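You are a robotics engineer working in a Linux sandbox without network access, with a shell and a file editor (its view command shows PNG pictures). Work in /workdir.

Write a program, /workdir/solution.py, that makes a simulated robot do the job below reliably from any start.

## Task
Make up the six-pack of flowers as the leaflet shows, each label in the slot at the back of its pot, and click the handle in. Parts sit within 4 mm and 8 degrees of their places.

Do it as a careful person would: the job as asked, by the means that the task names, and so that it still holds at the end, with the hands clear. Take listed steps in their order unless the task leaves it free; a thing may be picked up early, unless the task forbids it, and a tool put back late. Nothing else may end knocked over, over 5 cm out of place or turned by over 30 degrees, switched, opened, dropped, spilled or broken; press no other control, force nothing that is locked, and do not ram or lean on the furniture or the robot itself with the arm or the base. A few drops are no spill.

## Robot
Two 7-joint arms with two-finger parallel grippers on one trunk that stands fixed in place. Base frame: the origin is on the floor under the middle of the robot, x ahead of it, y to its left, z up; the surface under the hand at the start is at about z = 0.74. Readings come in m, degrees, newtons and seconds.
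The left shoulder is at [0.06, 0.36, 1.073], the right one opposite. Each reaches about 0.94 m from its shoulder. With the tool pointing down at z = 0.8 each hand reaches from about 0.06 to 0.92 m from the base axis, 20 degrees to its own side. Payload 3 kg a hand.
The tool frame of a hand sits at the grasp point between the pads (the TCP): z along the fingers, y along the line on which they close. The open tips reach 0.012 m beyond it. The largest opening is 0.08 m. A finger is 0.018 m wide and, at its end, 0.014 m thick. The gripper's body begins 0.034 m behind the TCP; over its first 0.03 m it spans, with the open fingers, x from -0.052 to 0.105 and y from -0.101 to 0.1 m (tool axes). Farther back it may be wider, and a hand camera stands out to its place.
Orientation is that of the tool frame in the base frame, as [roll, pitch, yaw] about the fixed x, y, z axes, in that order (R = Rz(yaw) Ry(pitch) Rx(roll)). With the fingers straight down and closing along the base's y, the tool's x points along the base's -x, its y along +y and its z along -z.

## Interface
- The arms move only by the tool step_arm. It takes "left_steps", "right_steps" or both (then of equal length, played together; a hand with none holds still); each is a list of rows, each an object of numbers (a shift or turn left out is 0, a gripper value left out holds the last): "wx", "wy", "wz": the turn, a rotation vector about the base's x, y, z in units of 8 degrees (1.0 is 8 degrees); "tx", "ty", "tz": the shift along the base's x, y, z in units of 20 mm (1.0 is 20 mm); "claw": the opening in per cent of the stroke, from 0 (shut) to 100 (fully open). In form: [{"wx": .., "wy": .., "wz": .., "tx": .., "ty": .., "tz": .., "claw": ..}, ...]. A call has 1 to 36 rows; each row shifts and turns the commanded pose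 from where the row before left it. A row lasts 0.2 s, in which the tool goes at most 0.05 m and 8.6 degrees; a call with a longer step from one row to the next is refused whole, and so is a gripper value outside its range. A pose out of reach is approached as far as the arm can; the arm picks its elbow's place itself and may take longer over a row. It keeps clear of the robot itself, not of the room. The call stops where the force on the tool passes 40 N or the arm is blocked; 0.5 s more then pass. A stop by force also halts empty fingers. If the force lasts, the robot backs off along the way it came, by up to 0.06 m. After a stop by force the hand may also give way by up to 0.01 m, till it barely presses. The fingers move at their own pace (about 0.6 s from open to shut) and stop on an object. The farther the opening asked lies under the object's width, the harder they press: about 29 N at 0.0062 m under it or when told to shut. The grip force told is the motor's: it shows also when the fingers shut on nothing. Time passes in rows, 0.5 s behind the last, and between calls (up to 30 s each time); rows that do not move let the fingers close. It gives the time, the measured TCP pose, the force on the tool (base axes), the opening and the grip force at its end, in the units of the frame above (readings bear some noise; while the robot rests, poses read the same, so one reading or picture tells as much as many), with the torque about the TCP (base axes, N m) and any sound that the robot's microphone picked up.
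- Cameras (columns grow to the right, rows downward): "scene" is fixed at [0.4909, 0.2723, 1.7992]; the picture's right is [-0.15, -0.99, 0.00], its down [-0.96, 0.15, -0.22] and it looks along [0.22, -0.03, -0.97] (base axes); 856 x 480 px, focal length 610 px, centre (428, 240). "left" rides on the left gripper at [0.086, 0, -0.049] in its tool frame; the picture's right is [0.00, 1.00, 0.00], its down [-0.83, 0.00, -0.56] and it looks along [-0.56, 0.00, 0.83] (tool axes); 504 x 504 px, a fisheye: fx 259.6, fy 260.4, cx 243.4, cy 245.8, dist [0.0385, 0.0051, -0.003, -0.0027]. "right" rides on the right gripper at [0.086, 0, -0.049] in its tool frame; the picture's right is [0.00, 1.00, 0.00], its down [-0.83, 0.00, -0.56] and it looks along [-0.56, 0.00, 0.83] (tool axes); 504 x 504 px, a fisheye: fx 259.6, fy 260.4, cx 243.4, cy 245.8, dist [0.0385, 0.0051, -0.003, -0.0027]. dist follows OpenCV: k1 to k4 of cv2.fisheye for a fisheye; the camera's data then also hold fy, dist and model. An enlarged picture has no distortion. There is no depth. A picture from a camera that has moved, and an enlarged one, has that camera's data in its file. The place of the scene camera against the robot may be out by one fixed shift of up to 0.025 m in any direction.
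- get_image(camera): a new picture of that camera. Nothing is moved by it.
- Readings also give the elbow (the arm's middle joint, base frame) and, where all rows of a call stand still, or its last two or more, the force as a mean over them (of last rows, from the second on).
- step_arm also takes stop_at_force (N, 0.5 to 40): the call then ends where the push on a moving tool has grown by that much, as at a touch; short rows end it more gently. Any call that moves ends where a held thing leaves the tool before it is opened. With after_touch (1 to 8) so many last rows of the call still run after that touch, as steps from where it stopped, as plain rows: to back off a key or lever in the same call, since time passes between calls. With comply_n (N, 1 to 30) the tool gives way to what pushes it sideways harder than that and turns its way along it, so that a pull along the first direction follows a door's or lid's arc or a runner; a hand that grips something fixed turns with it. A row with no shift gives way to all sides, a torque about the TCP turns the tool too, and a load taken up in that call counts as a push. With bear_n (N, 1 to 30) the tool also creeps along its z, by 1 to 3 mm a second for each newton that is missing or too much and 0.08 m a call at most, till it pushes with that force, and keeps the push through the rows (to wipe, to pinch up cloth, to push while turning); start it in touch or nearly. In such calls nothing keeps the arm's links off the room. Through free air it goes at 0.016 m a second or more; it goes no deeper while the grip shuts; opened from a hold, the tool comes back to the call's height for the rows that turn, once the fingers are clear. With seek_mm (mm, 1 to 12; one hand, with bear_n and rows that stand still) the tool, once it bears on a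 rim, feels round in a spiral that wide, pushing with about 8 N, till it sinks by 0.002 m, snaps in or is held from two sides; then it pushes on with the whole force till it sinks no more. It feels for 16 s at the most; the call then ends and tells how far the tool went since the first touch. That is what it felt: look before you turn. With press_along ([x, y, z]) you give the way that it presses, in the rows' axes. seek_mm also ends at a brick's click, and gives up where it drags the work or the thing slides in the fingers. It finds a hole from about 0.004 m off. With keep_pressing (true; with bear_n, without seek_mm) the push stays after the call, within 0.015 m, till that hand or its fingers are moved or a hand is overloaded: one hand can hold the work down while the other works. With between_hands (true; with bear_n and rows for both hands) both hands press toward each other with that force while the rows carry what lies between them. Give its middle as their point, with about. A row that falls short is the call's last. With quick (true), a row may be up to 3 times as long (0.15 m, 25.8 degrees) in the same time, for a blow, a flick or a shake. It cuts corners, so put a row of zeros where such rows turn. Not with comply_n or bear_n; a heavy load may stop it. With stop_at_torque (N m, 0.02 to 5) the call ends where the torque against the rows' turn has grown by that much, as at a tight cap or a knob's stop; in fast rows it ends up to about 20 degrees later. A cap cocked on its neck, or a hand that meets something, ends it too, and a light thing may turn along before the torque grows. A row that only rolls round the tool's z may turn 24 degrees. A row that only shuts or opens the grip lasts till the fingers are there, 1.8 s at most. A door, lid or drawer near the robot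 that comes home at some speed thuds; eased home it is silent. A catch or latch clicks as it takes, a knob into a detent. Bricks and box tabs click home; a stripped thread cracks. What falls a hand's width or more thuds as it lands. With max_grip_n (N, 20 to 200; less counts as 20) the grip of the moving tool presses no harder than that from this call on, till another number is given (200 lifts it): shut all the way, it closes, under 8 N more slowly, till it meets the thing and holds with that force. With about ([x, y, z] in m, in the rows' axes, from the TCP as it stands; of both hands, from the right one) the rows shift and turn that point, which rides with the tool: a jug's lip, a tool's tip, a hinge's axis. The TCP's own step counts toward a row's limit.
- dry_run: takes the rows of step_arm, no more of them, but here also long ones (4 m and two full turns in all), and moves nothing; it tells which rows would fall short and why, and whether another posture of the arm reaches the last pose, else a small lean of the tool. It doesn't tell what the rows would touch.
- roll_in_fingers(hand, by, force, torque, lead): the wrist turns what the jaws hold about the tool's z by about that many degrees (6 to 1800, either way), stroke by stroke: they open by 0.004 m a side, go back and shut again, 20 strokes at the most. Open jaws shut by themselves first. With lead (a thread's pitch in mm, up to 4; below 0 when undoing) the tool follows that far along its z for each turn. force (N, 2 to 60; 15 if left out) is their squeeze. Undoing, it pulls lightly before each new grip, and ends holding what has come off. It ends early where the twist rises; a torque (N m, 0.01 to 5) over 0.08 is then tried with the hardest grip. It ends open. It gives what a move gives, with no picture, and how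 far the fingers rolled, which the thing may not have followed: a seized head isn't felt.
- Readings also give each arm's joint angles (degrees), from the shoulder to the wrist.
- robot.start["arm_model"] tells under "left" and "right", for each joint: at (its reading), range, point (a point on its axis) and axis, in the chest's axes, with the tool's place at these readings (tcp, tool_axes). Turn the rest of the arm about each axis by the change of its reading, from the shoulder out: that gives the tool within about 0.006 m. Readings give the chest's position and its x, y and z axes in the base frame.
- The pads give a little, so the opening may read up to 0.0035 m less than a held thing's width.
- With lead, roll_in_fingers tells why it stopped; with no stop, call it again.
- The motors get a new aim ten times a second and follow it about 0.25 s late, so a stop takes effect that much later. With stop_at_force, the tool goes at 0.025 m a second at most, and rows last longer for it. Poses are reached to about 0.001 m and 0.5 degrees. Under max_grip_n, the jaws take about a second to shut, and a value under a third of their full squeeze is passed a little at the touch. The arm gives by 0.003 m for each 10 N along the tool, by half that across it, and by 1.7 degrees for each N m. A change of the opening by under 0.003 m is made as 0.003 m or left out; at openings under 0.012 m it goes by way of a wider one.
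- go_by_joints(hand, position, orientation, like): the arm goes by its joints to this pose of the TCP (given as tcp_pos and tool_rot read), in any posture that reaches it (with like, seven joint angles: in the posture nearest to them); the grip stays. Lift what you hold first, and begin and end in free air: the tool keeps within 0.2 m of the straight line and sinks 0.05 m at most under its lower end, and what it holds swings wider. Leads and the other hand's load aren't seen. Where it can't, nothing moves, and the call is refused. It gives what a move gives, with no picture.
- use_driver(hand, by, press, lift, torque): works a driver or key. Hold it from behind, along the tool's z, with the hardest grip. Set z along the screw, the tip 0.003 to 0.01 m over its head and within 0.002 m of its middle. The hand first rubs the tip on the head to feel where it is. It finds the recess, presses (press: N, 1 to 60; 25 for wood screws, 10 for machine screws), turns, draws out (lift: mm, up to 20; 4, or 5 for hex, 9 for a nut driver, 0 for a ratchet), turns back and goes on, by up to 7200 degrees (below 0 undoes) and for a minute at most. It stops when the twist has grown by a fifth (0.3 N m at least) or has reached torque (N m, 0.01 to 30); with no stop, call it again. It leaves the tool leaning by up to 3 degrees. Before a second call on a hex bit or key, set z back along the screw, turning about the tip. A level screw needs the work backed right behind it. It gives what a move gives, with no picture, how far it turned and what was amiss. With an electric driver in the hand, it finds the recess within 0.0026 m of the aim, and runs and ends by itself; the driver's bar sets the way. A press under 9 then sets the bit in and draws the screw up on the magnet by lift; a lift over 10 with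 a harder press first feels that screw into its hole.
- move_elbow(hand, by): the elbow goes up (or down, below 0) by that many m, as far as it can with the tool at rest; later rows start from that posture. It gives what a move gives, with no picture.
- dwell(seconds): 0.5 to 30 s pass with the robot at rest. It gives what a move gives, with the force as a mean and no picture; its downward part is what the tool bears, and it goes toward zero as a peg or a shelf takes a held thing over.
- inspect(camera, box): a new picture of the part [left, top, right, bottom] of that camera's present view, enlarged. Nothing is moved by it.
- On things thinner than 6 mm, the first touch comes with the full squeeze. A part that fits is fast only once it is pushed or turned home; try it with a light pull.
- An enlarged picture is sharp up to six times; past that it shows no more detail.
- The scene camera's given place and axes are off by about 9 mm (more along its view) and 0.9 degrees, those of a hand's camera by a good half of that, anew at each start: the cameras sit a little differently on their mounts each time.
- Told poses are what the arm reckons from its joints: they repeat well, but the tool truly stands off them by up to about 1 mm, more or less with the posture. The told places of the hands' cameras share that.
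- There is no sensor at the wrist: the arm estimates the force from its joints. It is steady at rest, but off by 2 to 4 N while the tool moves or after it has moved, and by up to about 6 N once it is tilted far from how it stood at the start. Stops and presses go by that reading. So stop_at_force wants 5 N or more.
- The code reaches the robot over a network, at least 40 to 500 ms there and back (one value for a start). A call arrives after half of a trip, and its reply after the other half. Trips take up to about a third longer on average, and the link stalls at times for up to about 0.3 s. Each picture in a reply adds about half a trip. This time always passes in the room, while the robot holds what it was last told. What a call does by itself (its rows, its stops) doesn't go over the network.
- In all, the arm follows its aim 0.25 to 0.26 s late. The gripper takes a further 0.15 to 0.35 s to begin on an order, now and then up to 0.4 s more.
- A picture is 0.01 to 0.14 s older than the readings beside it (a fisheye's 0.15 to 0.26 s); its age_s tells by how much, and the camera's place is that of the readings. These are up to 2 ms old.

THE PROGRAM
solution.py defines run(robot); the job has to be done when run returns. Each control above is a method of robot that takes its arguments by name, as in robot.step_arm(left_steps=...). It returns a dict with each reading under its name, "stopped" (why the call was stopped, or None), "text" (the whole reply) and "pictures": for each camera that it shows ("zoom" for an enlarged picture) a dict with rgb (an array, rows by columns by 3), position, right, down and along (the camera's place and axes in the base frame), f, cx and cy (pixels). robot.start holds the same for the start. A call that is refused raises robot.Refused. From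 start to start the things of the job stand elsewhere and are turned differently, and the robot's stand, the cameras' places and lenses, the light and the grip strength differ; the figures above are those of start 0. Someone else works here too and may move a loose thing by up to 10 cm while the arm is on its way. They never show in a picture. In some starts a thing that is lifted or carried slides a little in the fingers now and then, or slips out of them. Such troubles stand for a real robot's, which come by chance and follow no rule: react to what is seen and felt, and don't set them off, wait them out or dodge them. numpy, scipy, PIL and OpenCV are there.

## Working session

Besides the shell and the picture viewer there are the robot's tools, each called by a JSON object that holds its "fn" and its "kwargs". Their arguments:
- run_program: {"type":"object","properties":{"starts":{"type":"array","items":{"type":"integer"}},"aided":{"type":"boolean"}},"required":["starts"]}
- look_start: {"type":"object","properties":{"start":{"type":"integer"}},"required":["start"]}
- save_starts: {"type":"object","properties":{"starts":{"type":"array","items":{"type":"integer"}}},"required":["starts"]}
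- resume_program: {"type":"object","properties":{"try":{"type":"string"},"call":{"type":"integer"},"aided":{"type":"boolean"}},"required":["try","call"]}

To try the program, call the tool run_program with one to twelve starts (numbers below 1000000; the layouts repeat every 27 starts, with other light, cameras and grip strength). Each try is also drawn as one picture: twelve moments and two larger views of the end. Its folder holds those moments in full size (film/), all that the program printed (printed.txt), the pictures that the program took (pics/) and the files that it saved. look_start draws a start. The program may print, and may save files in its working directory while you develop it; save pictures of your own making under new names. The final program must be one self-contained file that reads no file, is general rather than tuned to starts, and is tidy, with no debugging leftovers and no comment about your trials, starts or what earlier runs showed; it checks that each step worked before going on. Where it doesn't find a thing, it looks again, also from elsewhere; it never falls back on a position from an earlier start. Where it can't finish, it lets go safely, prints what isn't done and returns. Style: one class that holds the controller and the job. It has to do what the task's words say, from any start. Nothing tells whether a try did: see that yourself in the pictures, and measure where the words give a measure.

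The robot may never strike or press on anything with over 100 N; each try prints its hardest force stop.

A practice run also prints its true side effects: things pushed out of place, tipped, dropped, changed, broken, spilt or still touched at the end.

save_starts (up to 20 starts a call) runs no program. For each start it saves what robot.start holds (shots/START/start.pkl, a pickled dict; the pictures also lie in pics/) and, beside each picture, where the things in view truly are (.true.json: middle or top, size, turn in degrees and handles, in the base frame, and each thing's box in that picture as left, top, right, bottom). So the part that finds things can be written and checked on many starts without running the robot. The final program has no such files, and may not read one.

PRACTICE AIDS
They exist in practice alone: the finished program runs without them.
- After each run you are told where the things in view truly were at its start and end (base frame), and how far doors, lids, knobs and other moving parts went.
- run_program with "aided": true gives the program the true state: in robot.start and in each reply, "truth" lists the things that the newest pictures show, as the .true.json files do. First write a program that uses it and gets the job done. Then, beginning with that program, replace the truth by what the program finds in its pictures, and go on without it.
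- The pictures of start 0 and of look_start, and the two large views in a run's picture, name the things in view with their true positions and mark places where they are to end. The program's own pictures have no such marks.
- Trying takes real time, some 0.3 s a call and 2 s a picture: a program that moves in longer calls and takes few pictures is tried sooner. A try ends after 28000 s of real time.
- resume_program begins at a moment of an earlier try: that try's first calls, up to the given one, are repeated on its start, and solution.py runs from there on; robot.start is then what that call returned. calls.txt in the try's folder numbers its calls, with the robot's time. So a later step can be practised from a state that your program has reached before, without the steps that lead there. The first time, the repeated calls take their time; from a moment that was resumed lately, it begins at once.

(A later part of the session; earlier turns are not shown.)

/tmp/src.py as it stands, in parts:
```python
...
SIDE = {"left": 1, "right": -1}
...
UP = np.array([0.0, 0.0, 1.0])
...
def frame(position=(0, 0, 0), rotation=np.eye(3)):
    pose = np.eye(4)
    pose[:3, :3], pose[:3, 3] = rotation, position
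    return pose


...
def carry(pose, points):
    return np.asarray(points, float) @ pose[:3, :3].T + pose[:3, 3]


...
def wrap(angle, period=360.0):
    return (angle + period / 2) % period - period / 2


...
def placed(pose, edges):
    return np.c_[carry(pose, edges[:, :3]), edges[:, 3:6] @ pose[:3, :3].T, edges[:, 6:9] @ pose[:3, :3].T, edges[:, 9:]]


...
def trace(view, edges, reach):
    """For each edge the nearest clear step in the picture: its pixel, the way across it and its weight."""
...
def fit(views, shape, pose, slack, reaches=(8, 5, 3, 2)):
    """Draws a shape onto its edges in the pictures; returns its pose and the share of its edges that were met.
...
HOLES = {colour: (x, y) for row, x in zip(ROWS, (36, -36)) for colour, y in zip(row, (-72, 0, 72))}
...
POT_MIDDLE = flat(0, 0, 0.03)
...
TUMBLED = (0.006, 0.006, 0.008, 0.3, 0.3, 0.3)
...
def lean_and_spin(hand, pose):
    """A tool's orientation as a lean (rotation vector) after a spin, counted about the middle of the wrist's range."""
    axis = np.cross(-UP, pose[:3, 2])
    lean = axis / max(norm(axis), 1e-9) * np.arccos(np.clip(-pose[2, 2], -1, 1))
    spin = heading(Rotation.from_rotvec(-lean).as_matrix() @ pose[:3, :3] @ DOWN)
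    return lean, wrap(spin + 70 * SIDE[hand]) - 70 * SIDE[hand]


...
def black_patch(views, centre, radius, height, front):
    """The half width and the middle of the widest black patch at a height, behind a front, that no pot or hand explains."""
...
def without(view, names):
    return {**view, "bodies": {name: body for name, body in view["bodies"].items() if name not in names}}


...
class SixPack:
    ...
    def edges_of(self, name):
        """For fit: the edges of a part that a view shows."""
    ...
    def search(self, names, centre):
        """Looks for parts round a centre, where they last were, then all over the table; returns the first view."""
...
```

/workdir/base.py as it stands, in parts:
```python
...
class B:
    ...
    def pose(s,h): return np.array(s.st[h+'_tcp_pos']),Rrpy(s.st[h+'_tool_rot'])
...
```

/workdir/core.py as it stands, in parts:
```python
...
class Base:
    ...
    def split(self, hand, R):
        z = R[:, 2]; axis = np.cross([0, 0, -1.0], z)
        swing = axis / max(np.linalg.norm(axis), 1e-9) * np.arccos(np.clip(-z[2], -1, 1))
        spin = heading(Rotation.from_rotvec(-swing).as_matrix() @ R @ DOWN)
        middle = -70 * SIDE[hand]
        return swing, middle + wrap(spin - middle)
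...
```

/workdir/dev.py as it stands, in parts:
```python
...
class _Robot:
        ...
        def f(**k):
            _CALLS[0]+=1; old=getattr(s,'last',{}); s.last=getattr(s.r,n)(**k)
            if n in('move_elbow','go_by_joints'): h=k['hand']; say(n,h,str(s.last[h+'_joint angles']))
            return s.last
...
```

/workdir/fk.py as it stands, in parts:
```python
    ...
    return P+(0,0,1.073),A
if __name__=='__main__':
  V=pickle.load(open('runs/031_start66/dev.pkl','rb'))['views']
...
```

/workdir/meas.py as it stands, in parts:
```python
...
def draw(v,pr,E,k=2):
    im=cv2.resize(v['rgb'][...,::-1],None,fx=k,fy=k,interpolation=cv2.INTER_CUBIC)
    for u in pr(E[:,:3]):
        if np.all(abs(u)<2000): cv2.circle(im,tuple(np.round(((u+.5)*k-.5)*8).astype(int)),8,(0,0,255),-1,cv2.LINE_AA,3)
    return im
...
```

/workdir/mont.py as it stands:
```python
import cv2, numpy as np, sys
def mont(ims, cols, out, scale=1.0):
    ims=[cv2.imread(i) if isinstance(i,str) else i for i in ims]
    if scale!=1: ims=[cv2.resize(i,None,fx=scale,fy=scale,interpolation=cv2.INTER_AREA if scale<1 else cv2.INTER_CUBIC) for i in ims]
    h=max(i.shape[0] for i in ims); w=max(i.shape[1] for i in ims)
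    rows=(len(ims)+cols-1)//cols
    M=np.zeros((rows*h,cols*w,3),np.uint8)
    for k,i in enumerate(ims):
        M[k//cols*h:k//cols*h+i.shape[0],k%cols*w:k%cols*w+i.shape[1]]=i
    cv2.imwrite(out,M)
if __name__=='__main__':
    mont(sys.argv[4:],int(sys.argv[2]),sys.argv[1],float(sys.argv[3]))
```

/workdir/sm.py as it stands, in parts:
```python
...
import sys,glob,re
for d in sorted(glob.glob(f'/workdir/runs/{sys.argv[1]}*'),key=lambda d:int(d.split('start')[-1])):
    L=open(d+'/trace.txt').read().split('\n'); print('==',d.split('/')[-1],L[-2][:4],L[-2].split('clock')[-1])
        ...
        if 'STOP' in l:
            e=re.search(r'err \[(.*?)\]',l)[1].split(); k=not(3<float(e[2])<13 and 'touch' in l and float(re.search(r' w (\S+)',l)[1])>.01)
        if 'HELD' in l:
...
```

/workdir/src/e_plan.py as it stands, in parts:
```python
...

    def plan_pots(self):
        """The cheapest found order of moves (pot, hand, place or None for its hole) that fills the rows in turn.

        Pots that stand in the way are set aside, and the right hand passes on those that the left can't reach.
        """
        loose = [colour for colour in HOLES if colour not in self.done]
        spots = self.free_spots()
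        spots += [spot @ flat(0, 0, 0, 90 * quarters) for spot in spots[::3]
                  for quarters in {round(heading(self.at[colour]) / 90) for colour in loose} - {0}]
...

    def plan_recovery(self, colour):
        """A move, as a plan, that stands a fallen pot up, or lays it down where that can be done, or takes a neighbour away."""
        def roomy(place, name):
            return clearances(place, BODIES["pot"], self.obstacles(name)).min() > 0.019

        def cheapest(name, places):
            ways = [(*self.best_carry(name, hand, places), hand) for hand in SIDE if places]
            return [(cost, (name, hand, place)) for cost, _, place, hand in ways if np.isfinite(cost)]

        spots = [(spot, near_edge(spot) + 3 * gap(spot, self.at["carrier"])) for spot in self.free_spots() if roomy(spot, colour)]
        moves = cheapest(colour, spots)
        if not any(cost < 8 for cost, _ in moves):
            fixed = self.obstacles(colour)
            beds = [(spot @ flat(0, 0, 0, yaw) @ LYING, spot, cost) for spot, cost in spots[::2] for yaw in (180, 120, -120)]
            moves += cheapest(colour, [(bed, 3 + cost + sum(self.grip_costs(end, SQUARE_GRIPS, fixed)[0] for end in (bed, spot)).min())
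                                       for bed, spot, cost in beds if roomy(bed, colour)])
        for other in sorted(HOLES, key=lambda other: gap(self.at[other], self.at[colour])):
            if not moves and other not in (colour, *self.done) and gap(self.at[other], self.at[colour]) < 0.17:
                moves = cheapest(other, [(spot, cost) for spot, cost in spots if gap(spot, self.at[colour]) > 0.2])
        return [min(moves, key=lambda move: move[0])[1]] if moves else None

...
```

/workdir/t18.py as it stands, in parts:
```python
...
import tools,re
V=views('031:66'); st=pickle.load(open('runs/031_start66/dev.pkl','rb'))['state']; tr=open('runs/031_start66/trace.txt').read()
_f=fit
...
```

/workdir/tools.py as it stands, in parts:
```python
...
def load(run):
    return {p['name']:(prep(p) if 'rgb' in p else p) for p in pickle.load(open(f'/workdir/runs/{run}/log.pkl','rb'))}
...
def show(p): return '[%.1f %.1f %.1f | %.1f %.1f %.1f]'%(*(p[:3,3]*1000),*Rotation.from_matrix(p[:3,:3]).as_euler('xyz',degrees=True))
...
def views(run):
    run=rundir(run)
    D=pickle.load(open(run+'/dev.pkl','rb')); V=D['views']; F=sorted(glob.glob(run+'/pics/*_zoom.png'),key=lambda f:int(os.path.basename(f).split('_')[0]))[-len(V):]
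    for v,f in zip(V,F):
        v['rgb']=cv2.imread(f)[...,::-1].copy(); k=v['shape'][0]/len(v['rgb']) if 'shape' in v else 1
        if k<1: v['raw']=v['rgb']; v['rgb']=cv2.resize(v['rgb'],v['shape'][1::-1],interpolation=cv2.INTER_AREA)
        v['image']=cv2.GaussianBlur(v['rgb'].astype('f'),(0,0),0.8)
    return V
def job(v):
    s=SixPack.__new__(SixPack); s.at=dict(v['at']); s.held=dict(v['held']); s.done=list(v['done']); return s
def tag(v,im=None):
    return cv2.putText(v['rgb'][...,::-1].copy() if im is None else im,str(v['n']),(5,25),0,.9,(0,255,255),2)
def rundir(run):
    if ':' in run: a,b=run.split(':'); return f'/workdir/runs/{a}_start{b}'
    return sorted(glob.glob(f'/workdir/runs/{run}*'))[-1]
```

{"fn": "run_program", "kwargs": {"starts": [0,1,2,3], "aided": true}}

```text
start 0: the program ran to its end; ended at 1310 s after 472 calls; force stops 0; side effects: pack pot orange was dropped, not set down; pack pot white was dropped, not set down; pack pot yellow was dropped, not set down; picture: runs/034_start0/film.png
truly, at the start (base frame, m): plant carrier middle [0.752, 0.229, 0.758], turned -102.0 degrees; pot deck middle [0.644, 0.507, 0.758], turned -98.0 degrees; red flower middle [0.888, -0.053, 0.768], turned -82.0 degrees; red label middle [0.623, -0.035, 0.78], turned -89.0 degrees; yellow flower middle [0.748, -0.205, 0.768], turned -131.0 degrees; yellow label middle [0.674, -0.089, 0.78], turned -89.0 degrees; purple flower middle [0.734, 0.041, 0.768], turned -96.0 degrees; purple label middle [0.672, 0.021, 0.78], turned -89.0 degrees; white flower middle [0.811, -0.073, 0.768], turned -88.0 degrees; white label middle [0.626, -0.09, 0.78], turned -89.0 degrees; orange flower middle [0.738, -0.099, 0.768], turned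 -90.0 degrees; orange label middle [0.624, 0.02, 0.78], turned -89.0 degrees; pink flower middle [0.837, 0.029, 0.768], turned -100.0 degrees; pink label middle [0.673, -0.034, 0.78], turned -89.0 degrees; carrier handle middle [0.825, 0.535, 0.819], turned -78.0 degrees; yellow flower leaves middle [0.746, -0.202, 0.822], turned to 0.0 degrees (shut 0.0, open 75.0)
truly, at the end (base frame, m): plant carrier middle [0.752, 0.229, 0.758], turned -102.0 degrees; pot deck middle [0.753, 0.229, 0.771], turned -101.0 degrees; red flower middle [0.802, 0.293, 0.773], turned -101.0 degrees; red label middle [0.621, -0.035, 0.78], turned -90.0 degrees; yellow flower middle [0.787, 0.222, 0.773], turned -101.0 degrees; yellow label middle [0.672, -0.09, 0.78], turned -90.0 degrees; purple flower middle [0.774, 0.152, 0.773], turned -101.0 degrees; purple label middle [0.672, 0.02, 0.78], turned -90.0 degrees; white flower middle [0.731, 0.307, 0.773], turned -102.0 degrees; white label middle [0.625, -0.09, 0.78], turned -90.0 degrees; orange flower middle [0.717, 0.237, 0.773], turned -102.0 degrees; orange label middle [0.624, 0.02, 0.78], turned -90.0 degrees; pink flower middle [0.632, 0.197, 0.78], turned 172.0 degrees; pink label middle [0.672, -0.035, 0.78], turned -90.0 degrees; carrier handle middle [0.825, 0.535, 0.819], turned -78.0 degrees; deck rest middle [0.644, 0.507, 0.748], turned -98.0 degrees
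truly, parts that move: yellow flower leaves turns from 0 (shut) to 75 (open) degrees: 0 at the start, 0 to 0.1 on the way, 0 at the end; purple flower leaves turns from 0 (shut) to 75 (open) degrees: -0 at the start, -0.1 to 0.1 on the way, -0 at the end; pink flower leaves turns from 0 (shut) to 75 (open) degrees: -0 at the start, -0 to -0 on the way, -0 at the end; orange flower leaves turns from 0 (shut) to 75 (open) degrees: -0 at the start, -0.1 to 0.5 on the way, -0 at the end; white flower leaves turns from 0 (shut) to 75 (open) degrees: -0 at the start, -0.4 to 3.2 on the way, -0 at the end; red flower leaves turns from 0 (shut) to 75 (open) degrees: 0 at the start, -0.1 to 0.2 on the way, 0 at the end
se RuntimeError("not found: " + ", ".join(names))
RuntimeError: not found: pink

start 1: the program ran to its end; ended at 1289 s after 398 calls; force stops 0; side effects: none; picture: runs/034_start1/film.png
truly, at the start (base frame, m): plant carrier middle [0.706, 0.217, 0.758], turned -82.0 degrees; pot deck middle [0.708, 0.502, 0.758], turned -102.0 degrees; red flower middle [0.901, -0.079, 0.768], turned -114.0 degrees; red label middle [0.576, -0.051, 0.78], turned -86.0 degrees; yellow flower middle [0.661, -0.204, 0.768], turned -113.0 degrees; yellow label middle [0.631, -0.102, 0.78], turned -86.0 degrees; purple flower middle [0.707, 0.017, 0.768], turned -76.0 degrees; purple label middle [0.623, 0.008, 0.78], turned -86.0 degrees; white flower middle [0.752, -0.173, 0.768], turned -95.0 degrees; white label middle [0.583, -0.105, 0.78], turned -86.0 degrees; orange flower middle [0.751, -0.092, 0.768], turned -90.0 degrees; orange label middle [0.575, 0.005, 0.78], turned -86.0 degrees; pink flower middle [0.886, 0.022, 0.768], turned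 -121.0 degrees; pink label middle [0.627, -0.047, 0.78], turned -86.0 degrees; carrier handle middle [0.891, 0.516, 0.819], turned -88.0 degrees; yellow flower leaves middle [0.658, -0.202, 0.822], turned to 0.0 degrees (shut 0.0, open 75.0)
truly, at the end (base frame, m): plant carrier middle [0.706, 0.218, 0.758], turned -82.0 degrees; pot deck middle [0.706, 0.218, 0.771], turned -82.0 degrees; red flower middle [0.901, -0.079, 0.768], turned -114.0 degrees; red label middle [0.576, -0.051, 0.78], turned -86.0 degrees; yellow flower middle [0.816, 0.337, 0.768], turned 179.0 degrees; yellow label middle [0.631, -0.102, 0.78], turned -86.0 degrees; purple flower middle [0.785, -0.064, 0.768], turned -14.0 degrees; purple label middle [0.623, 0.008, 0.78], turned -86.0 degrees; white flower middle [0.78, -0.173, 0.768], turned -89.0 degrees; white label middle [0.583, -0.105, 0.78], turned -86.0 degrees; orange flower middle [0.786, 0.059, 0.768], turned -9.0 degrees; orange label middle [0.575, 0.005, 0.78], turned -86.0 degrees; pink flower middle [0.695, -0.263, 0.768], turned 159.0 degrees; pink label middle [0.627, -0.047, 0.78], turned -86.0 degrees; carrier handle middle [0.891, 0.516, 0.819], turned -88.0 degrees; yellow flower leaves middle [0.818, 0.34, 0.822], turned to 0.0 degrees (shut 0.0, open 75.0)
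truly, parts that move: yellow flower leaves turns from 0 (shut) to 75 (open) degrees: 0 at the start, 0 to 0.5 on the way, 0 at the end; purple flower leaves turns from 0 (shut) to 75 (open) degrees: -0 at the start, -0.5 to 0.1 on the way, 0 at the end; orange flower leaves turns from 0 (shut) to 75 (open) degrees: -0 at the start, -0.5 to -0 on the way, -0 at the end; pink flower leaves turns from 0 (shut) to 75 (open) degrees: -0 at the start, -0.1 to 0.5 on the way, -0 at the end; white flower leaves turns from 0 (shut) to 75 (open) degrees: -0 at the start, -0 to -0 on the way, -0 at the end; red flower leaves turns from 0 (shut) to 75 (open) degrees: 0 at the start, 0 to 0 on the way, 0 at the end
 RuntimeError("not found: " + ", ".join(names))
RuntimeError: not found: yellow

start 2: the program ran to its end; ended at 503 s after 140 calls; force stops 0; side effects: none; picture: runs/034_start2/film.png
truly, at the start (base frame, m): plant carrier middle [0.746, 0.202, 0.758], turned -88.0 degrees; pot deck middle [0.727, 0.504, 0.758], turned -96.0 degrees; red flower middle [0.859, -0.079, 0.768], turned -92.0 degrees; red label middle [0.611, -0.034, 0.78], turned -86.0 degrees; yellow flower middle [0.735, -0.18, 0.768], turned -106.0 degrees; yellow label middle [0.666, -0.085, 0.78], turned -86.0 degrees; purple flower middle [0.764, 0.005, 0.768], turned -73.0 degrees; purple label middle [0.658, 0.024, 0.78], turned -86.0 degrees; white flower middle [0.826, -0.167, 0.768], turned -114.0 degrees; white label middle [0.618, -0.089, 0.78], turned -86.0 degrees; orange flower middle [0.757, -0.073, 0.768], turned -96.0 degrees; orange label middle [0.61, 0.021, 0.78], turned -86.0 degrees; pink flower middle [0.879, -0.002, 0.768], turned -94.0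 degrees; pink label middle [0.662, -0.031, 0.78], turned -86.0 degrees; carrier handle middle [0.877, 0.459, 0.819], turned -88.0 degrees; yellow flower leaves middle [0.733, -0.178, 0.822], turned to 0.0 degrees (shut 0.0, open 75.0)
truly, at the end (base frame, m): plant carrier middle [0.746, 0.202, 0.758], turned -88.0 degrees; pot deck middle [0.746, 0.203, 0.771], turned -88.0 degrees; red flower middle [0.865, -0.081, 0.768], turned -96.0 degrees; red label middle [0.611, -0.034, 0.78], turned -86.0 degrees; yellow flower middle [0.674, -0.278, 0.768], turned -112.0 degrees; yellow label middle [0.666, -0.085, 0.78], turned -86.0 degrees; purple flower middle [0.764, 0.006, 0.768], turned -74.0 degrees; purple label middle [0.658, 0.024, 0.78], turned -86.0 degrees; white flower middle [0.826, -0.167, 0.768], turned -114.0 degrees; white label middle [0.618, -0.089, 0.78], turned -86.0 degrees; orange flower middle [0.752, -0.085, 0.768], turned -108.0 degrees; orange label middle [0.61, 0.021, 0.78], turned -86.0 degrees; pink flower middle [0.879, -0.002, 0.768], turned -94.0 degrees; pink label middle [0.662, -0.031, 0.78], turned -86.0 degrees; carrier handle middle [0.877, 0.459, 0.819], turned -88.0 degrees; yellow flower leaves middle [0.672, -0.275, 0.822], turned to 0.0 degrees (shut 0.0, open 75.0)
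truly, parts that move: yellow flower leaves turns from 0 (shut) to 75 (open) degrees: 0 at the start, -0.1 to 0.9 on the way, 0 at the end; purple flower leaves turns from 0 (shut) to 75 (open) degrees: -0 at the start, -0 to -0 on the way, -0 at the end; orange flower leaves turns from 0 (shut) to 75 (open) degrees: -0 at the start, -0 to -0 on the way, -0 at the end; white flower leaves turns from 0 (shut) to 75 (open) degrees: -0 at the start, -0 to -0 on the way, -0 at the end; red flower leaves turns from 0 (shut) to 75 (open) degrees: 0 at the start, 0 to 0 on the way, 0 at the end
t the remaining pots")
RuntimeError: no way was found to set the remaining pots

start 3: the program ran to its end; ended at 671 s after 195 calls; force stops 0; side effects: none; picture: runs/034_start3/film.png
truly, at the start (base frame, m): plant carrier middle [0.788, 0.207, 0.758], turned -89.0 degrees; pot deck middle [0.646, 0.51, 0.758], turned -83.0 degrees; red flower middle [0.824, -0.059, 0.768], turned -98.0 degrees; red label middle [0.623, -0.052, 0.78], turned -81.0 degrees; yellow flower middle [0.696, -0.209, 0.768], turned -114.0 degrees; yellow label middle [0.681, -0.099, 0.78], turned -81.0 degrees; purple flower middle [0.745, 0.025, 0.768], turned -89.0 degrees; purple label middle [0.665, 0.01, 0.78], turned -81.0 degrees; white flower middle [0.839, -0.184, 0.768], turned -102.0 degrees; white label middle [0.634, -0.106, 0.78], turned -81.0 degrees; orange flower middle [0.747, -0.065, 0.768], turned -100.0 degrees; orange label middle [0.617, 0.002, 0.78], turned -81.0 degrees; pink flower middle [0.846, 0.021, 0.768], turned -114.0 degrees; pink label middle [0.673, -0.045, 0.78], turned -81.0 degrees; carrier handle middle [0.855, 0.504, 0.819],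 turned -65.0 degrees; yellow flower leaves middle [0.693, -0.206, 0.822], turned to 0.0 degrees (shut 0.0, open 75.0)
truly, at the end (base frame, m): plant carrier middle [0.788, 0.208, 0.758], turned -89.0 degrees; pot deck middle [0.787, 0.207, 0.771], turned -89.0 degrees; red flower middle [0.824, -0.059, 0.768], turned -98.0 degrees; red label middle [0.623, -0.052, 0.78], turned -81.0 degrees; yellow flower middle [0.834, 0.064, 0.763], turned -10.0 degrees; yellow label middle [0.681, -0.099, 0.78], turned -81.0 degrees; purple flower middle [0.775, 0.408, 0.768], turned -90.0 degrees; purple label middle [0.665, 0.01, 0.78], turned -81.0 degrees; white flower middle [0.839, -0.184, 0.768], turned -102.0 degrees; white label middle [0.634, -0.106, 0.78], turned -81.0 degrees; orange flower middle [0.747, -0.065, 0.768], turned -100.0 degrees; orange label middle [0.617, 0.002, 0.78], turned -81.0 degrees; pink flower middle [0.622, 0.233, 0.763], turned -129.0 degrees; pink label middle [0.673, -0.045, 0.78], turned -81.0 degrees; carrier handle middle [0.855, 0.504, 0.819], turned -65.0 degrees; purple flower leaves middle [0.771, 0.408, 0.821], turned to 0.0 degrees (shut 0.0, open 75.0)
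truly, parts that move: yellow flower leaves turns from 0 (shut) to 75 (open) degrees: 0 at the start, -0.5 to 0 on the way, -0.5 at the end; purple flower leaves turns from 0 (shut) to 75 (open) degrees: -0 at the start, -0.1 to -0 on the way, 0 at the end; pink flower leaves turns from 0 (shut) to 75 (open) degrees: -0 at the start, -0.1 to -0 on the way, 0 at the end; red flower leaves turns from 0 (shut) to 75 (open) degrees: 0 at the start, 0 to 0 on the way, 0 at the end; orange flower leaves turns from 0 (shut) to 75 (open) degrees: -0 at the start, -0 to -0 on the way, -0 at the end
se RuntimeError("not found: " + ", ".join(names))
RuntimeError: not found: pink
```

```bash
cd /workdir && cat > sd.py <<'E'
# drop-test summary: sd.py prefix [width]
import sys,glob,re
for d in sorted(glob.glob(f'/workdir/runs/{sys.argv[1]}*'),key=lambda d:int(d.split('start')[-1])):
    L=open(d+'/trace.txt').read().split('\n'); print('==',d.split('/')[-1],L[-2][:4],L[-2].split('clock')[-1]); on=False; last=''
    for l in L:
        l=re.sub(' +',' ',l); l=re.sub(r'(-?\d+)\.\d\b',r'\1',l); k=False
        if 'DROP' in l or 'SLIP' in l: on=True; l=l.split('[')[0]; k=True
        if 'plan_pots' in l: k='None'==l.split('-> ')[-1].strip()
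        if 'TRUE' in l and 'tilt 0' not in l: k=True; l=l.split(' was')[0]
        if on and any(w in l for w in('plan_recovery','False','Error','  File','FOUND','plan_push','sweep')): k=True
        if on and 'STOP' in l:
            e=re.search(r'err \[(.*?)\]',l)[1].split(); k=not(3<float(e[2])<13 and 'touch' in l); l=l.split(' F ')[0]
        if 'claw' in l and re.search(r' 0 -> (\S+)',l) and on: k=abs(float(l.split('-> ')[1])-.0517)>.002
        if k and l[4:]!=last: print(l[:int(sys.argv[2]) if len(sys.argv)>2 else 110]); last=l[4:]
E
python3 sd.py 034
```

```text
== 034_start0 472   1310
 52 DROP purple 
 56 TRUE purple flower [0.861, 0.134, 0.763] 0 tilt 83
 62 plan_recovery purple -> ((purple left [634 184 758|0 82 172]))
 69 claw left 0 -> 0.0538
 77 TRUE purple flower [0.606, 0.19, 0.763] 176 tilt 83
 77 plan_recovery purple -> ((purple right [634 268 740|0 0 -4]))
115 DROP orange 
120 TRUE orange flower [0.787, 0.058, 0.763] -50 tilt 83
126 plan_recovery orange -> ((orange left [634 184 758|0 82 172]))
133 claw left 0 -> 0.0477
140 TRUE orange flower [0.608, 0.189, 0.763] 82 tilt 83
140 plan_recovery orange -> ((orange right [634 268 740|0 0 -4]))
145 < take_pot False
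156 plan_recovery orange -> ((orange right [634 268 740|0 0 -4]))
180 DROP yellow 
184 TRUE yellow flower [0.75, -0.013, 0.763] -42 tilt 83
190 plan_recovery yellow -> ((yellow left [694 -251 740|0 0 -20]))
197 claw left 0 -> 0.0538
214 DROP white 
218 TRUE white flower [0.832, 0.056, 0.774] 54 tilt 45
226 plan_recovery white -> ((white left [604 -211 740|0 0 -21]))
234 claw left 0 -> 0.0549
250 DROP red 
253 TRUE red flower [0.757, -0.101, 0.763] 12 tilt 83
263 plan_recovery red -> ((red right [604 188 740|0 0 -7]))
270 claw right 0 -> 0.054
301 < take_pot False
407 DROP pink 
410 TRUE pink flower [0.632, 0.197, 0.78] -98 tilt 114
472 Error RuntimeError('not found: pink')
== 034_start1 398   1288
 68 DROP purple 
 72 TRUE purple flower [0.778, -0.001, 0.763] 62 tilt 83
 78 plan_recovery purple -> ((orange left [845 217 740|0 0 -4]))
 86 DROP orange 
 90 TRUE purple flower [0.774, -0.022, 0.763] 76 tilt 83
 90 TRUE orange flower [0.726, 0.05, 0.763] -24 tilt 83
102 plan_recovery purple -> ((purple right [785 57 740|0 0 -10]))
111 TRUE orange flower [0.785, 0.058, 0.828] 81 tilt 1
116 plan_recovery orange -> ((orange right [763 -91 758|0 82 105]))
127 move right STOP [750 -42 775|-179 -2 -74] err [ 0 -0 3]
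130 TRUE purple flower [0.757, -0.065, 0.763] -164 tilt 83
130 plan_recovery orange -> ((orange left [785 -62 740|0 0 -14]))
140 TRUE purple flower [0.783, -0.064, 0.828] 76 tilt 2
148 < take_pot False
159 DROP yellow 
163 TRUE yellow flower [0.709, -0.136, 0.763] -160 tilt 83
169 plan_recovery yellow -> ((yellow right [718 -243 758|-0 82 -140]))
175 claw right 0 -> 0.0478
177 SLIP 
180 TRUE yellow flower [0.629, -0.243, 0.763] -20 tilt 83
186 plan_recovery yellow -> ((yellow left [815 337 740|0 0 -0]))
203 < take_pot False
212 plan_recovery yellow -> ((pink left [845 217 740|0 0 -4]))
220 DROP pink 
224 TRUE pink flower [0.849, 0.234, 0.763] 33 tilt 83
263 plan_recovery yellow -> ((pink left [815 417 740|0 0 0]))
265 < take_pot False
281 plan_recovery yellow -> ((yellow left [695 -262 740|0 0 -20]))
290 TRUE pink flower [0.693, -0.264, 0.828] -111 tilt 1
295 plan_recovery pink -> None
398 Error RuntimeError('not found: yellow')
== 034_start2 140   502.9
 50 DROP yellow 
 54 TRUE yellow flower [0.808, -0.037, 0.81] -52 tilt 102
 89 plan_recovery yellow -> ((yellow right [671 -248 758|0 82 158]))
103 TRUE yellow flower [0.646, -0.237, 0.763] 160 tilt 83
103 plan_recovery yellow -> ((yellow left [673 -277 740|0 0 -21]))
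119 plan_pots -> None
140 Error RuntimeError('no way was found to set the remaining pots')
== 034_start3 195   671
 60 DROP yellow 
 64 TRUE yellow flower [0.837, 0.07, 0.763] 79 tilt 83
 70 plan_recovery yellow -> ((purple left [775 407 740|0 0 0]))
 78 DROP purple 
 88 plan_recovery yellow -> ((purple left [775 407 740|0 0 0]))
102 plan_recovery yellow -> ((pink right [655 207 740|0 0 -6]))
117 DROP pink 
121 TRUE pink flower [0.622, 0.233, 0.763] -39 tilt 83
195 Error RuntimeError('not found: pink')
```

```bash
cd /workdir && sed -n '/^407/,/^43/p' runs/034_start0/trace.txt | cut -c1-130 | head -20; echo; sed -n '/^117/,/^14/p' runs/034_start3/trace.txt | cut -c1-130 | head; echo; sed -n '/^186/,/^30/p' runs/034_start1/trace.txt | grep -v "HELD\|claw\|< search" | cut -c1-130; echo;  sed -n '/^ 50/,/^ 89/p' runs/034_start2/trace.txt | cut -c1-130
```

```text
407 DROP pink [726.6 144.7 864.0|4.7 18.8 -17.5]
408 claw left 0.07 -> 0.0699
408 > search (pink)
410    TRUE pink flower [0.632, 0.197, 0.78] -98 tilt 114 was [0.894, 0.021, 0.768]
472 Error RuntimeError('not found: pink')
472 end (deck purple red yellow orange white) {left[0.1 0.0 -13.4|0.3 0.3 -0.2] right[-0.7 -0.5 8.5|-0.1 -0.1 0.4]} clock 1310

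117 DROP pink [699.2 163.1 860.6|14.7 10.7 -12.2]
118 claw right 0.07 -> 0.0697
118 > search (purple yellow red pink orange white)
121    TRUE pink flower [0.622, 0.233, 0.763] -39 tilt 83 was [0.814, 0.015, 0.768]
195 Error RuntimeError('not found: pink')
195 end (deck) {left[-0.6 0.8 -4.9|-0.2 -0.5 0.0] right[1.0 0.9 1.9|0.0 0.4 0.1]} clock 671

186 plan_recovery yellow -> ((yellow left [815.3 337.7 740.0|0.0 0.0 -0.8]))
186 > take_pot yellow left [815.3 337.7 740.0|0.0 0.0 -0.8]
189  match v64 yellow [617.4 -266.6 758.8|0.0 82.2 67.2] 0.68
191  match v65 yellow [618.5 -267.4 758.9|-0.0 82.2 68.5] 0.79
194 < take_pot True
194 > put_pot yellow left [815.3 337.7 740.0|0.0 0.0 -0.8]
196  match v66 yellow [814.3 337.9 801.7|-0.3 0.9 -1.1] 0.57
198  move left STOP [795.0 338.0 792.2|179.8 -45.9 -0.5] err [0.6 0.1 8.2] F [1.6 0.5 0.9] w 0.0519 3 (left hand): touch; the comm
201    TRUE yellow flower [0.816, 0.337, 0.768] -91 tilt 0 was [0.815, 0.337, 0.829]
201  match v67 yellow [815.9 337.5 740.1|-0.0 -0.0 -0.7] 0.79
201 < put_pot True
201 plan_pots -> ((yellow left None) (orange left [815.3 417.7 740.0|0.0 0.0 0.0]) (purple left None) (white right [695.3 -182.3 7
201 > take_pot yellow left None
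203  match v68 yellow [815.9 337.6 740.1|-0.0 0.0 -0.7] 0.79
203  match v68 yellow slot None 0.28
203  match v68 yellow slot None 0.30
203  match v68 yellow slot [815.5 321.0 791.0|-0.0 -0.0 -90.6] 0.85
203 < take_pot False
203 > search (purple yellow red pink orange white)
212 plan_recovery yellow -> ((pink left [845.3 217.7 740.0|0.0 0.0 -4.8]))
212 > take_pot pink left [845.3 217.7 740.0|0.0 0.0 -4.8]
215  match v73 pink [886.7 22.5 740.1|-0.0 0.0 -31.3] 0.89
215  match v73 pink slot [900.7 14.0 791.0|-0.0 -0.0 -31.2] 0.96
217  match v74 pink [886.6 22.8 740.0|-0.0 -0.0 -31.3] 0.84
219 < take_pot True
220 DROP pink [857.5 137.4 860.8|13.7 13.4 -16.3]
221 TEXT heard: thud
221 > search (purple yellow red pink orange white)
224    TRUE pink flower [0.849, 0.234, 0.763] 33 tilt 83 was [0.886, 0.022, 0.768]
263 plan_recovery yellow -> ((pink left [815.3 417.7 740.0|0.0 0.0 0.0]))
263 > take_pot pink left [815.3 417.7 740.0|0.0 0.0 0.0]
265  match v93 pink [815.6 336.8 740.1|-0.0 -0.0 -0.7] 0.78
265 < take_pot False
265 > search (purple yellow red pink orange white)
281 plan_recovery yellow -> ((yellow left [695.3 -262.3 740.0|0.0 0.0 -20.9]))
281 > take_pot yellow left [695.3 -262.3 740.0|0.0 0.0 -20.9]
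283  match v102 yellow [865.2 210.2 758.9|0.0 82.2 124.2] 0.65
285  match v103 yellow [861.0 210.4 758.9|0.0 82.2 120.2] 0.60
288 < take_pot True
288 > put_pot yellow left [695.3 -262.3 740.0|0.0 0.0 -20.9]
290    TRUE pink flower [0.693, -0.264, 0.828] -111 tilt 1 was [0.849, 0.234, 0.763]
290  match v104 yellow [692.7 -262.7 800.8|0.1 1.4 -20.9] 0.56
292  move left STOP [676.5 -254.9 792.6|179.5 -66.8 -20.3] err [-0.1  0.1  8.6] F [1.4 0.2 1.2] w 0.0519 2 (left hand): touch; the
295    TRUE pink flower [0.695, -0.263, 0.768] -111 tilt 0 was [0.693, -0.264, 0.828]
295  match v105 yellow [695.9 -262.4 740.1|-0.0 -0.0 -21.1] 0.69
295 < put_pot True
295 plan_recovery pink -> None
295 > search (purple yellow red pink orange white)
296  move_elbow left [55.7, 61.4, -15.9, 65.9, -106.3, 19.1, -48.3]
369  move_elbow left [-60.7, 19.3, 39.5, 115.3, -12.4, 40.7, -154.7]
392  move_elbow left [-54.3, 19.7, 42.6, 118.8, -14.8, 17.8, -183.9]
398 Error RuntimeError('not found: yellow')
398 end (deck) {left[-2.0 -1.2 5.7|0.4 0.6 0.3] right[-5.2 -2.2 7.3|-0.2 -0.2 -0.1]} clock 1288

 50 DROP yellow [772.3 -5.8 875.4|6.3 -16.7 -8.4]
 51 claw left 0.07 -> 0.0697
 51 > search (purple yellow red pink orange white)
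 54    TRUE yellow flower [0.808, -0.037, 0.81] -52 tilt 102 was [0.735, -0.18, 0.768]
 54    TRUE orange flower [0.752, -0.085, 0.768] -18 tilt 0 was [0.757, -0.073, 0.768]
 89 < search v18
```

```bash
cd /workdir && python3 - <<'E'
from tools import *
ims=[]
def at(r,lo,hi):
    V=views(r); return [v for v in V if lo<=v['call']<=hi]
for r,lo,hi,n in (('034:0',409,420,4),('034:3',119,135,4),('034:1',204,212,4)):
    W=at(r,lo,hi); print(r,[(v['n'],v['call'],v['hand']) for v in W]); ims+=[cv2.resize(tag(v),(400,400)) for v in W[:n]]+[np.zeros((400,400,3),'u1')]*(n-len(W[:n]))
    D=pickle.load(open(rundir(r)+'/dev.pkl','rb')); print(min(x for x,_ in D['state']['ground']))
mont(ims,4,'v/a.png',0.85)
E
```

```text
034:0 [(129, 410, 'left'), (130, 412, 'left'), (131, 414, 'left'), (132, 416, 'left'), (133, 418, 'left'), (134, 420, 'left')]
0.6045626946744341
034:3 [(40, 121, 'left'), (41, 123, 'left'), (42, 125, 'left'), (43, 127, 'left'), (44, 129, 'left'), (45, 131, 'left'), (46, 133, 'left'), (47, 135, 'left')]
0.5955044992993064
034:1 [(69, 206, 'right'), (70, 208, 'right'), (71, 210, 'right'), (72, 212, 'right')]
0.6052715428761926
```

View /workdir/v/a.png

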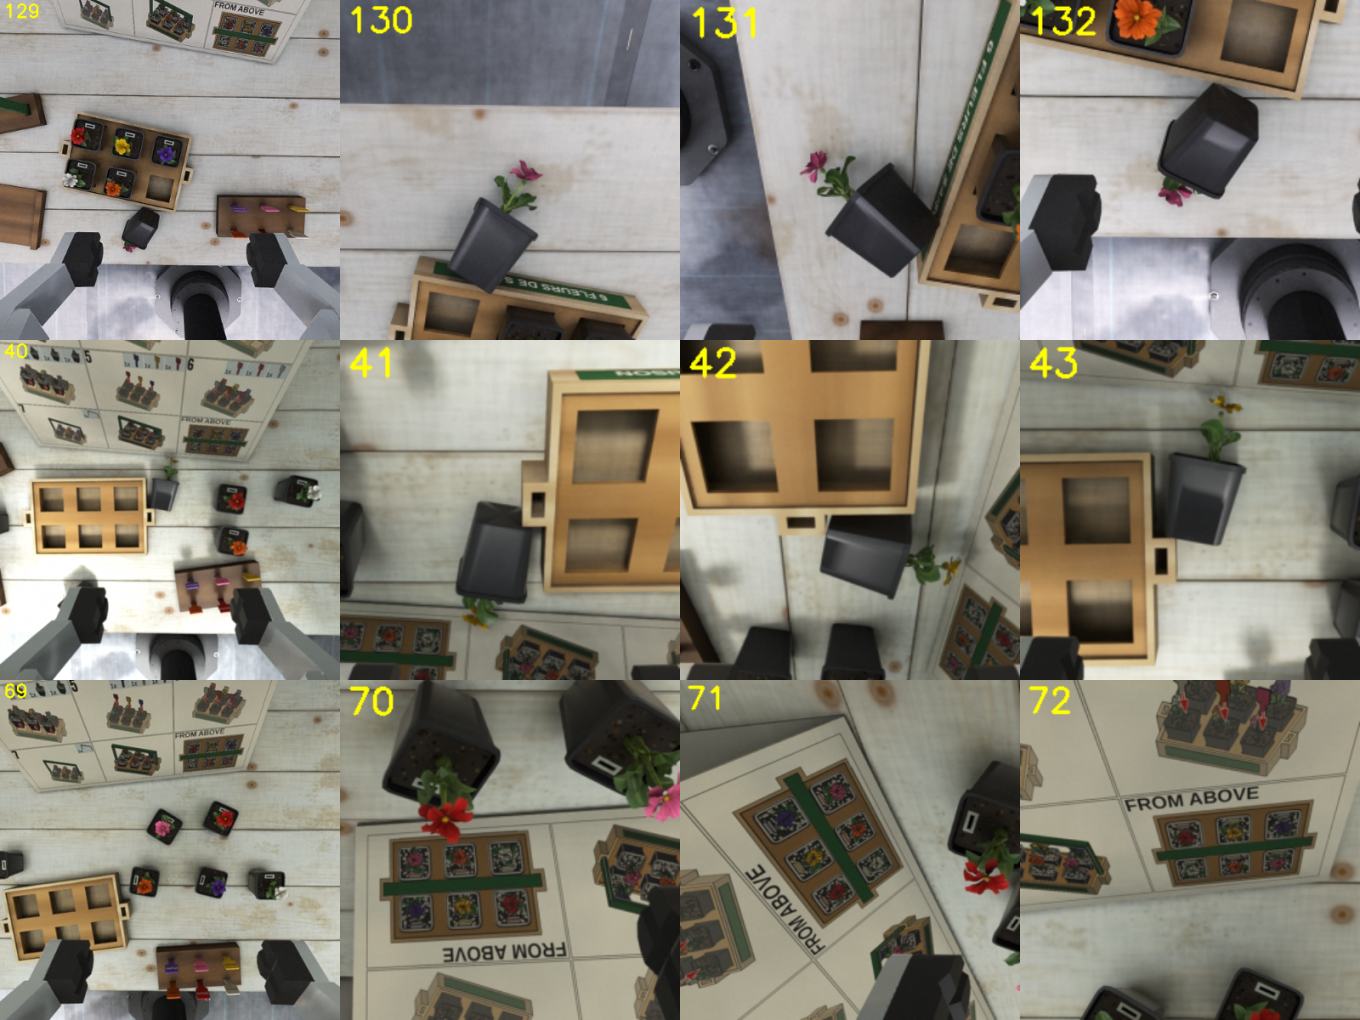

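```bash
cd /workdir && cat > t25.py <<'E'
from tools import *
def triples(r):
    V=views(r); out=[]
    for i in range(len(V)-2):
        W=V[i:i+3]
        sp=[wrap(lean_and_spin(v['hand'],v['tool'])[1]*SIDE[v['hand']]) for v in W]
        if 'block' in W[0]['at'] and abs(sp[0])<3 and abs(sp[1]+90)<3 and abs(abs(sp[2])-180)<3 and not W[0]['held']: out.append(W)
    return out
def aim(W):
    A=np.zeros((3,3)); b=np.zeros(3)
    for v in W:
        c=np.array(v['image'].shape[1::-1])/2; d=v['pose'][:3,:3]@np.r_[(c-v['centre'])/v['f'],1]; d/=norm(d); M=np.eye(3)-np.outer(d,d); A+=M; b+=M@v['pose'][:3,3]
    return np.linalg.solve(A,b)
if __name__=='__main__':
  for r,ns,name in (('034:0',(130,),'pink'),('034:1',(70,),'yellow')):
    for W in triples(r):
        if W[0]['n'] not in ns: continue
        s=job(W[0]); W=[without(v,[name]) for v in W]; spot=aim(W); print(r,W[0]['n'],spot)
        P=[black_patch(W,spot,.07,h,.56) for h in np.arange(.025,.1,.005)]; print([(round(float(w),3)) for w,_ in P],max(P,key=lambda p:p[0]))
        c=max(P,key=lambda p:p[0])[1]; e=s.edges_of('any pot')
        def shape(view,pose): return placed(inv(POT_MIDDLE),e(view,pose@inv(POT_MIDDLE)))
        F=sorted([fit(W,shape,frame(c+.008*(k%3-1)*UP,R),TUMBLED) for k,R in enumerate(Rotation.random(300,0).as_matrix())],key=lambda f:-f[1])
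        for p,sh in F[:4]: print(p[:3,3],p[:3,2],round(sh,2),[len(e(v,p@inv(POT_MIDDLE))) for v in W])
  V=views('034:3'); print([(v['n'],v['call'],v['hand'],aim([v,v|{'pose':frame((0,0,0))}]).round(1) is None) for v in V[44:48]])
  mont([cv2.resize(tag(v),(330,330)) for v in V[44:56]],4,'v/a.png',1)
  D=pickle.load(open(rundir('034:2')+'/dev.pkl','rb')); print({n:show(p) for n,p in D['state']['at'].items() if n in HOLES})
E
python3 t25.py; sed -n '/^103/,/^125/p' runs/034_start2/trace.txt | grep -v "HELD\|claw\|< search" | cut -c1-130
```

```text
034:0 130 [0.591 0.216 0.73 ]
[0.016, 0.015, 0.014, 0.014, 0.013, 0.012, 0.014, 0.015, 0.015, 0.014, 0.012, 0.011, 0.011, 0.01, 0.008, 0.006] (np.float32(0.016187599), array([0.641, 0.206, 0.765]))
[0.638 0.204 0.776] [-0.939  0.211 -0.271] 0.38 [94, 88, 78]
[0.638 0.203 0.773] [-0.941  0.224 -0.253] 0.37 [101, 87, 74]
[0.642 0.2   0.76 ] [ 0.623 -0.696  0.357] 0.36 [68, 80, 64]
[0.633 0.206 0.777] [-0.749  0.594 -0.293] 0.35 [92, 91, 89]
034:1 70 [ 1.03  -0.026  0.748]
[0.009, 0.01, 0.008, 0.009, 0.011, 0.01, 0.009, 0.008, 0.007, 0.007, 0.006, 0.006, 0.005, 0.004, 0.004, 0.006] (np.float32(0.010790699), array([ 1.014, -0.03 ,  0.785]))
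[ 1.016 -0.027  0.785] [ 0.156  0.445 -0.882] 0.46 [83, 83, 76]
[ 1.015 -0.03   0.784] [ 0.32  -0.052 -0.946] 0.43 [71, 87, 73]
[ 1.016 -0.031  0.784] [ 0.269  0.202 -0.942] 0.43 [73, 85, 66]
[ 1.012 -0.033  0.783] [-0.226 -0.075  0.971] 0.42 [71, 87, 60]
[(44, 129, 'left', False), (45, 131, 'left', False), (46, 133, 'left', False), (47, 135, 'left', False)]
{'purple': '[762.9 5.8 740.0 | 0.0 0.0 15.9]', 'red': '[864.3 -81.0 740.0 | 0.0 0.0 -6.3]', 'pink': '[878.0 -2.1 740.0 | 0.0 0.0 -4.6]', 'orange': '[751.0 -84.5 740.0 | 0.0 0.0 -18.0]', 'white': '[825.3 -167.3 740.0 | 0.0 0.0 -24.5]', 'yellow': '[673.9 -278.5 740.0 | 0.0 0.0 -22.4]'}
103    TRUE yellow flower [0.646, -0.237, 0.763] 160 tilt 83 was [0.808, -0.037, 0.81]
103  match v38 yellow [672.2 -247.4 758.8|-0.0 82.2 159.8] 0.94
103 < put_pot True
103 plan_recovery yellow -> ((yellow left [673.7 -277.7 740.0|0.0 0.0 -21.7]))
103 > take_pot yellow left [673.7 -277.7 740.0|0.0 0.0 -21.7]
106  match v39 yellow [674.3 -247.6 758.8|0.0 82.2 160.4] 0.68
108  match v40 yellow [668.7 -249.9 758.8|0.0 82.2 155.2] 0.68
111 < take_pot True
111 > put_pot yellow left [673.7 -277.7 740.0|0.0 0.0 -21.7]
114  match v41 yellow [672.7 -277.6 800.8|-0.4 0.9 -21.4] 0.56
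116  move left STOP [662.4 -273.1 792.4|-178.2 -66.0 -23.6] err [ 0.6 -0.1  8.5] F [ 1.2 -0.2  0.6] w 0.0519 3 (left hand): touch;
119    TRUE yellow flower [0.674, -0.278, 0.768] -22 tilt 0 was [0.673, -0.278, 0.828]
119  match v42 yellow [674.6 -277.6 740.0|-0.0 -0.0 -22.3] 0.53
119 < put_pot True
119 plan_pots -> None
119 > search (purple yellow red pink orange white)
122 plan_pots -> None
122 > search (purple yellow red pink orange white)
140 plan_pots -> None
140 Error RuntimeError('no way was found to set the remaining pots')
140 end (deck) {left[-3.5 -2.6 7.1|0.2 -0.5 0.1] right[-2.0 -3.3 -9.9|-0.3 -0.1 0.1]} clock 502.9
```

View /workdir/v/a.png

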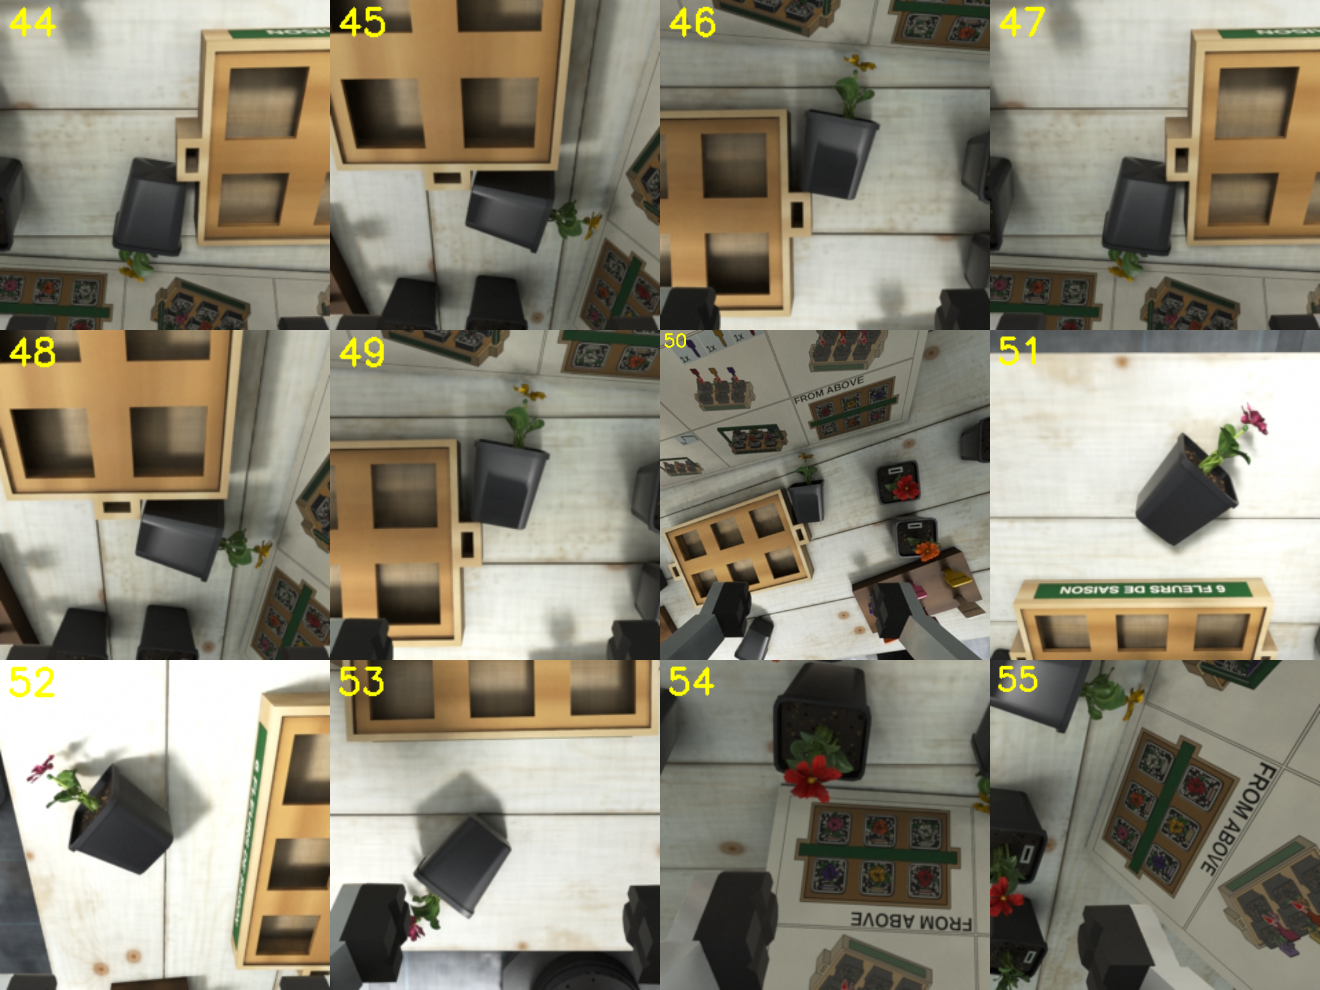

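```bash
cd /workdir && cat > t26.py <<'E'
from t25 import *
ims=[]
for r,n,name in (('034:0',130,'pink'),('034:3',51,'pink')):
    V=views(r); W=[without(v,[name]) for v in V[n:n+3]]; s=job(W[0]); T=[t for t in W[0]['truth'] if t['name']==name+' flower'][0]; c=np.array(T['centre']); e=s.edges_of('any pot')
    print(T['centre'],[ (round(float(w),3),p) for w,p in [black_patch(W,c,.07,h,.56) for h in (.025,.04)]], W[0]['white'])
    def shape(view,pose): return placed(inv(POT_MIDDLE),e(view,pose@inv(POT_MIDDLE)))
    F=sorted([fit(W,shape,frame(c,R),TUMBLED) for k,R in enumerate(Rotation.random(200,0).as_matrix())],key=lambda f:-f[1])
    for p,sh in F[:3]: print(p[:3,3],p[:3,2],round(sh,2),[round(fit([v],shape,p,(1e-5,)*6,(2,))[1],2) for v in W])
    P=F[0][0]@inv(POT_MIDDLE)
    for v in W:
        R,G,B=(v['image']/v['white']).transpose(2,0,1); m=(G<.4)&(abs(R-B)<.08); w=dict(v,rgb=v['rgb'].copy()); w['rgb'][m,0]=110
        im=draw(w,carry(P,e(v,P)[:,:3]),2,None,(255,255,0)); ims.append(im)
mont(ims,3,'v/a.png',.85)
E
python3 t26.py
```

```text
[0.632, 0.197, 0.78] [(0.016, array([0.649, 0.196, 0.765])), (0.015, array([0.649, 0.199, 0.78 ]))] [191.665 189.392 188.6  ]
[0.63  0.198 0.779] [-0.744  0.523 -0.416] 0.82 [0.74, 0.8, 0.97]
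[0.63  0.197 0.778] [-0.711  0.462 -0.531] 0.53 [0.32, 0.64, 0.62]
[0.63  0.198 0.78 ] [-0.723  0.672 -0.159] 0.51 [0.32, 0.74, 0.41]
[0.622, 0.233, 0.763] [(0.023, array([0.627, 0.232, 0.765])), (0.02, array([0.627, 0.235, 0.78 ]))] [182.939 182.429 171.438]
[0.621 0.234 0.763] [-0.763  0.638  0.109] 0.9 [0.97, 0.92, 0.81]
[0.621 0.234 0.763] [-0.762  0.638  0.11 ] 0.9 [0.98, 0.93, 0.81]
[0.626 0.234 0.756] [-0.167  0.312 -0.935] 0.52 [0.49, 0.63, 0.41]
```

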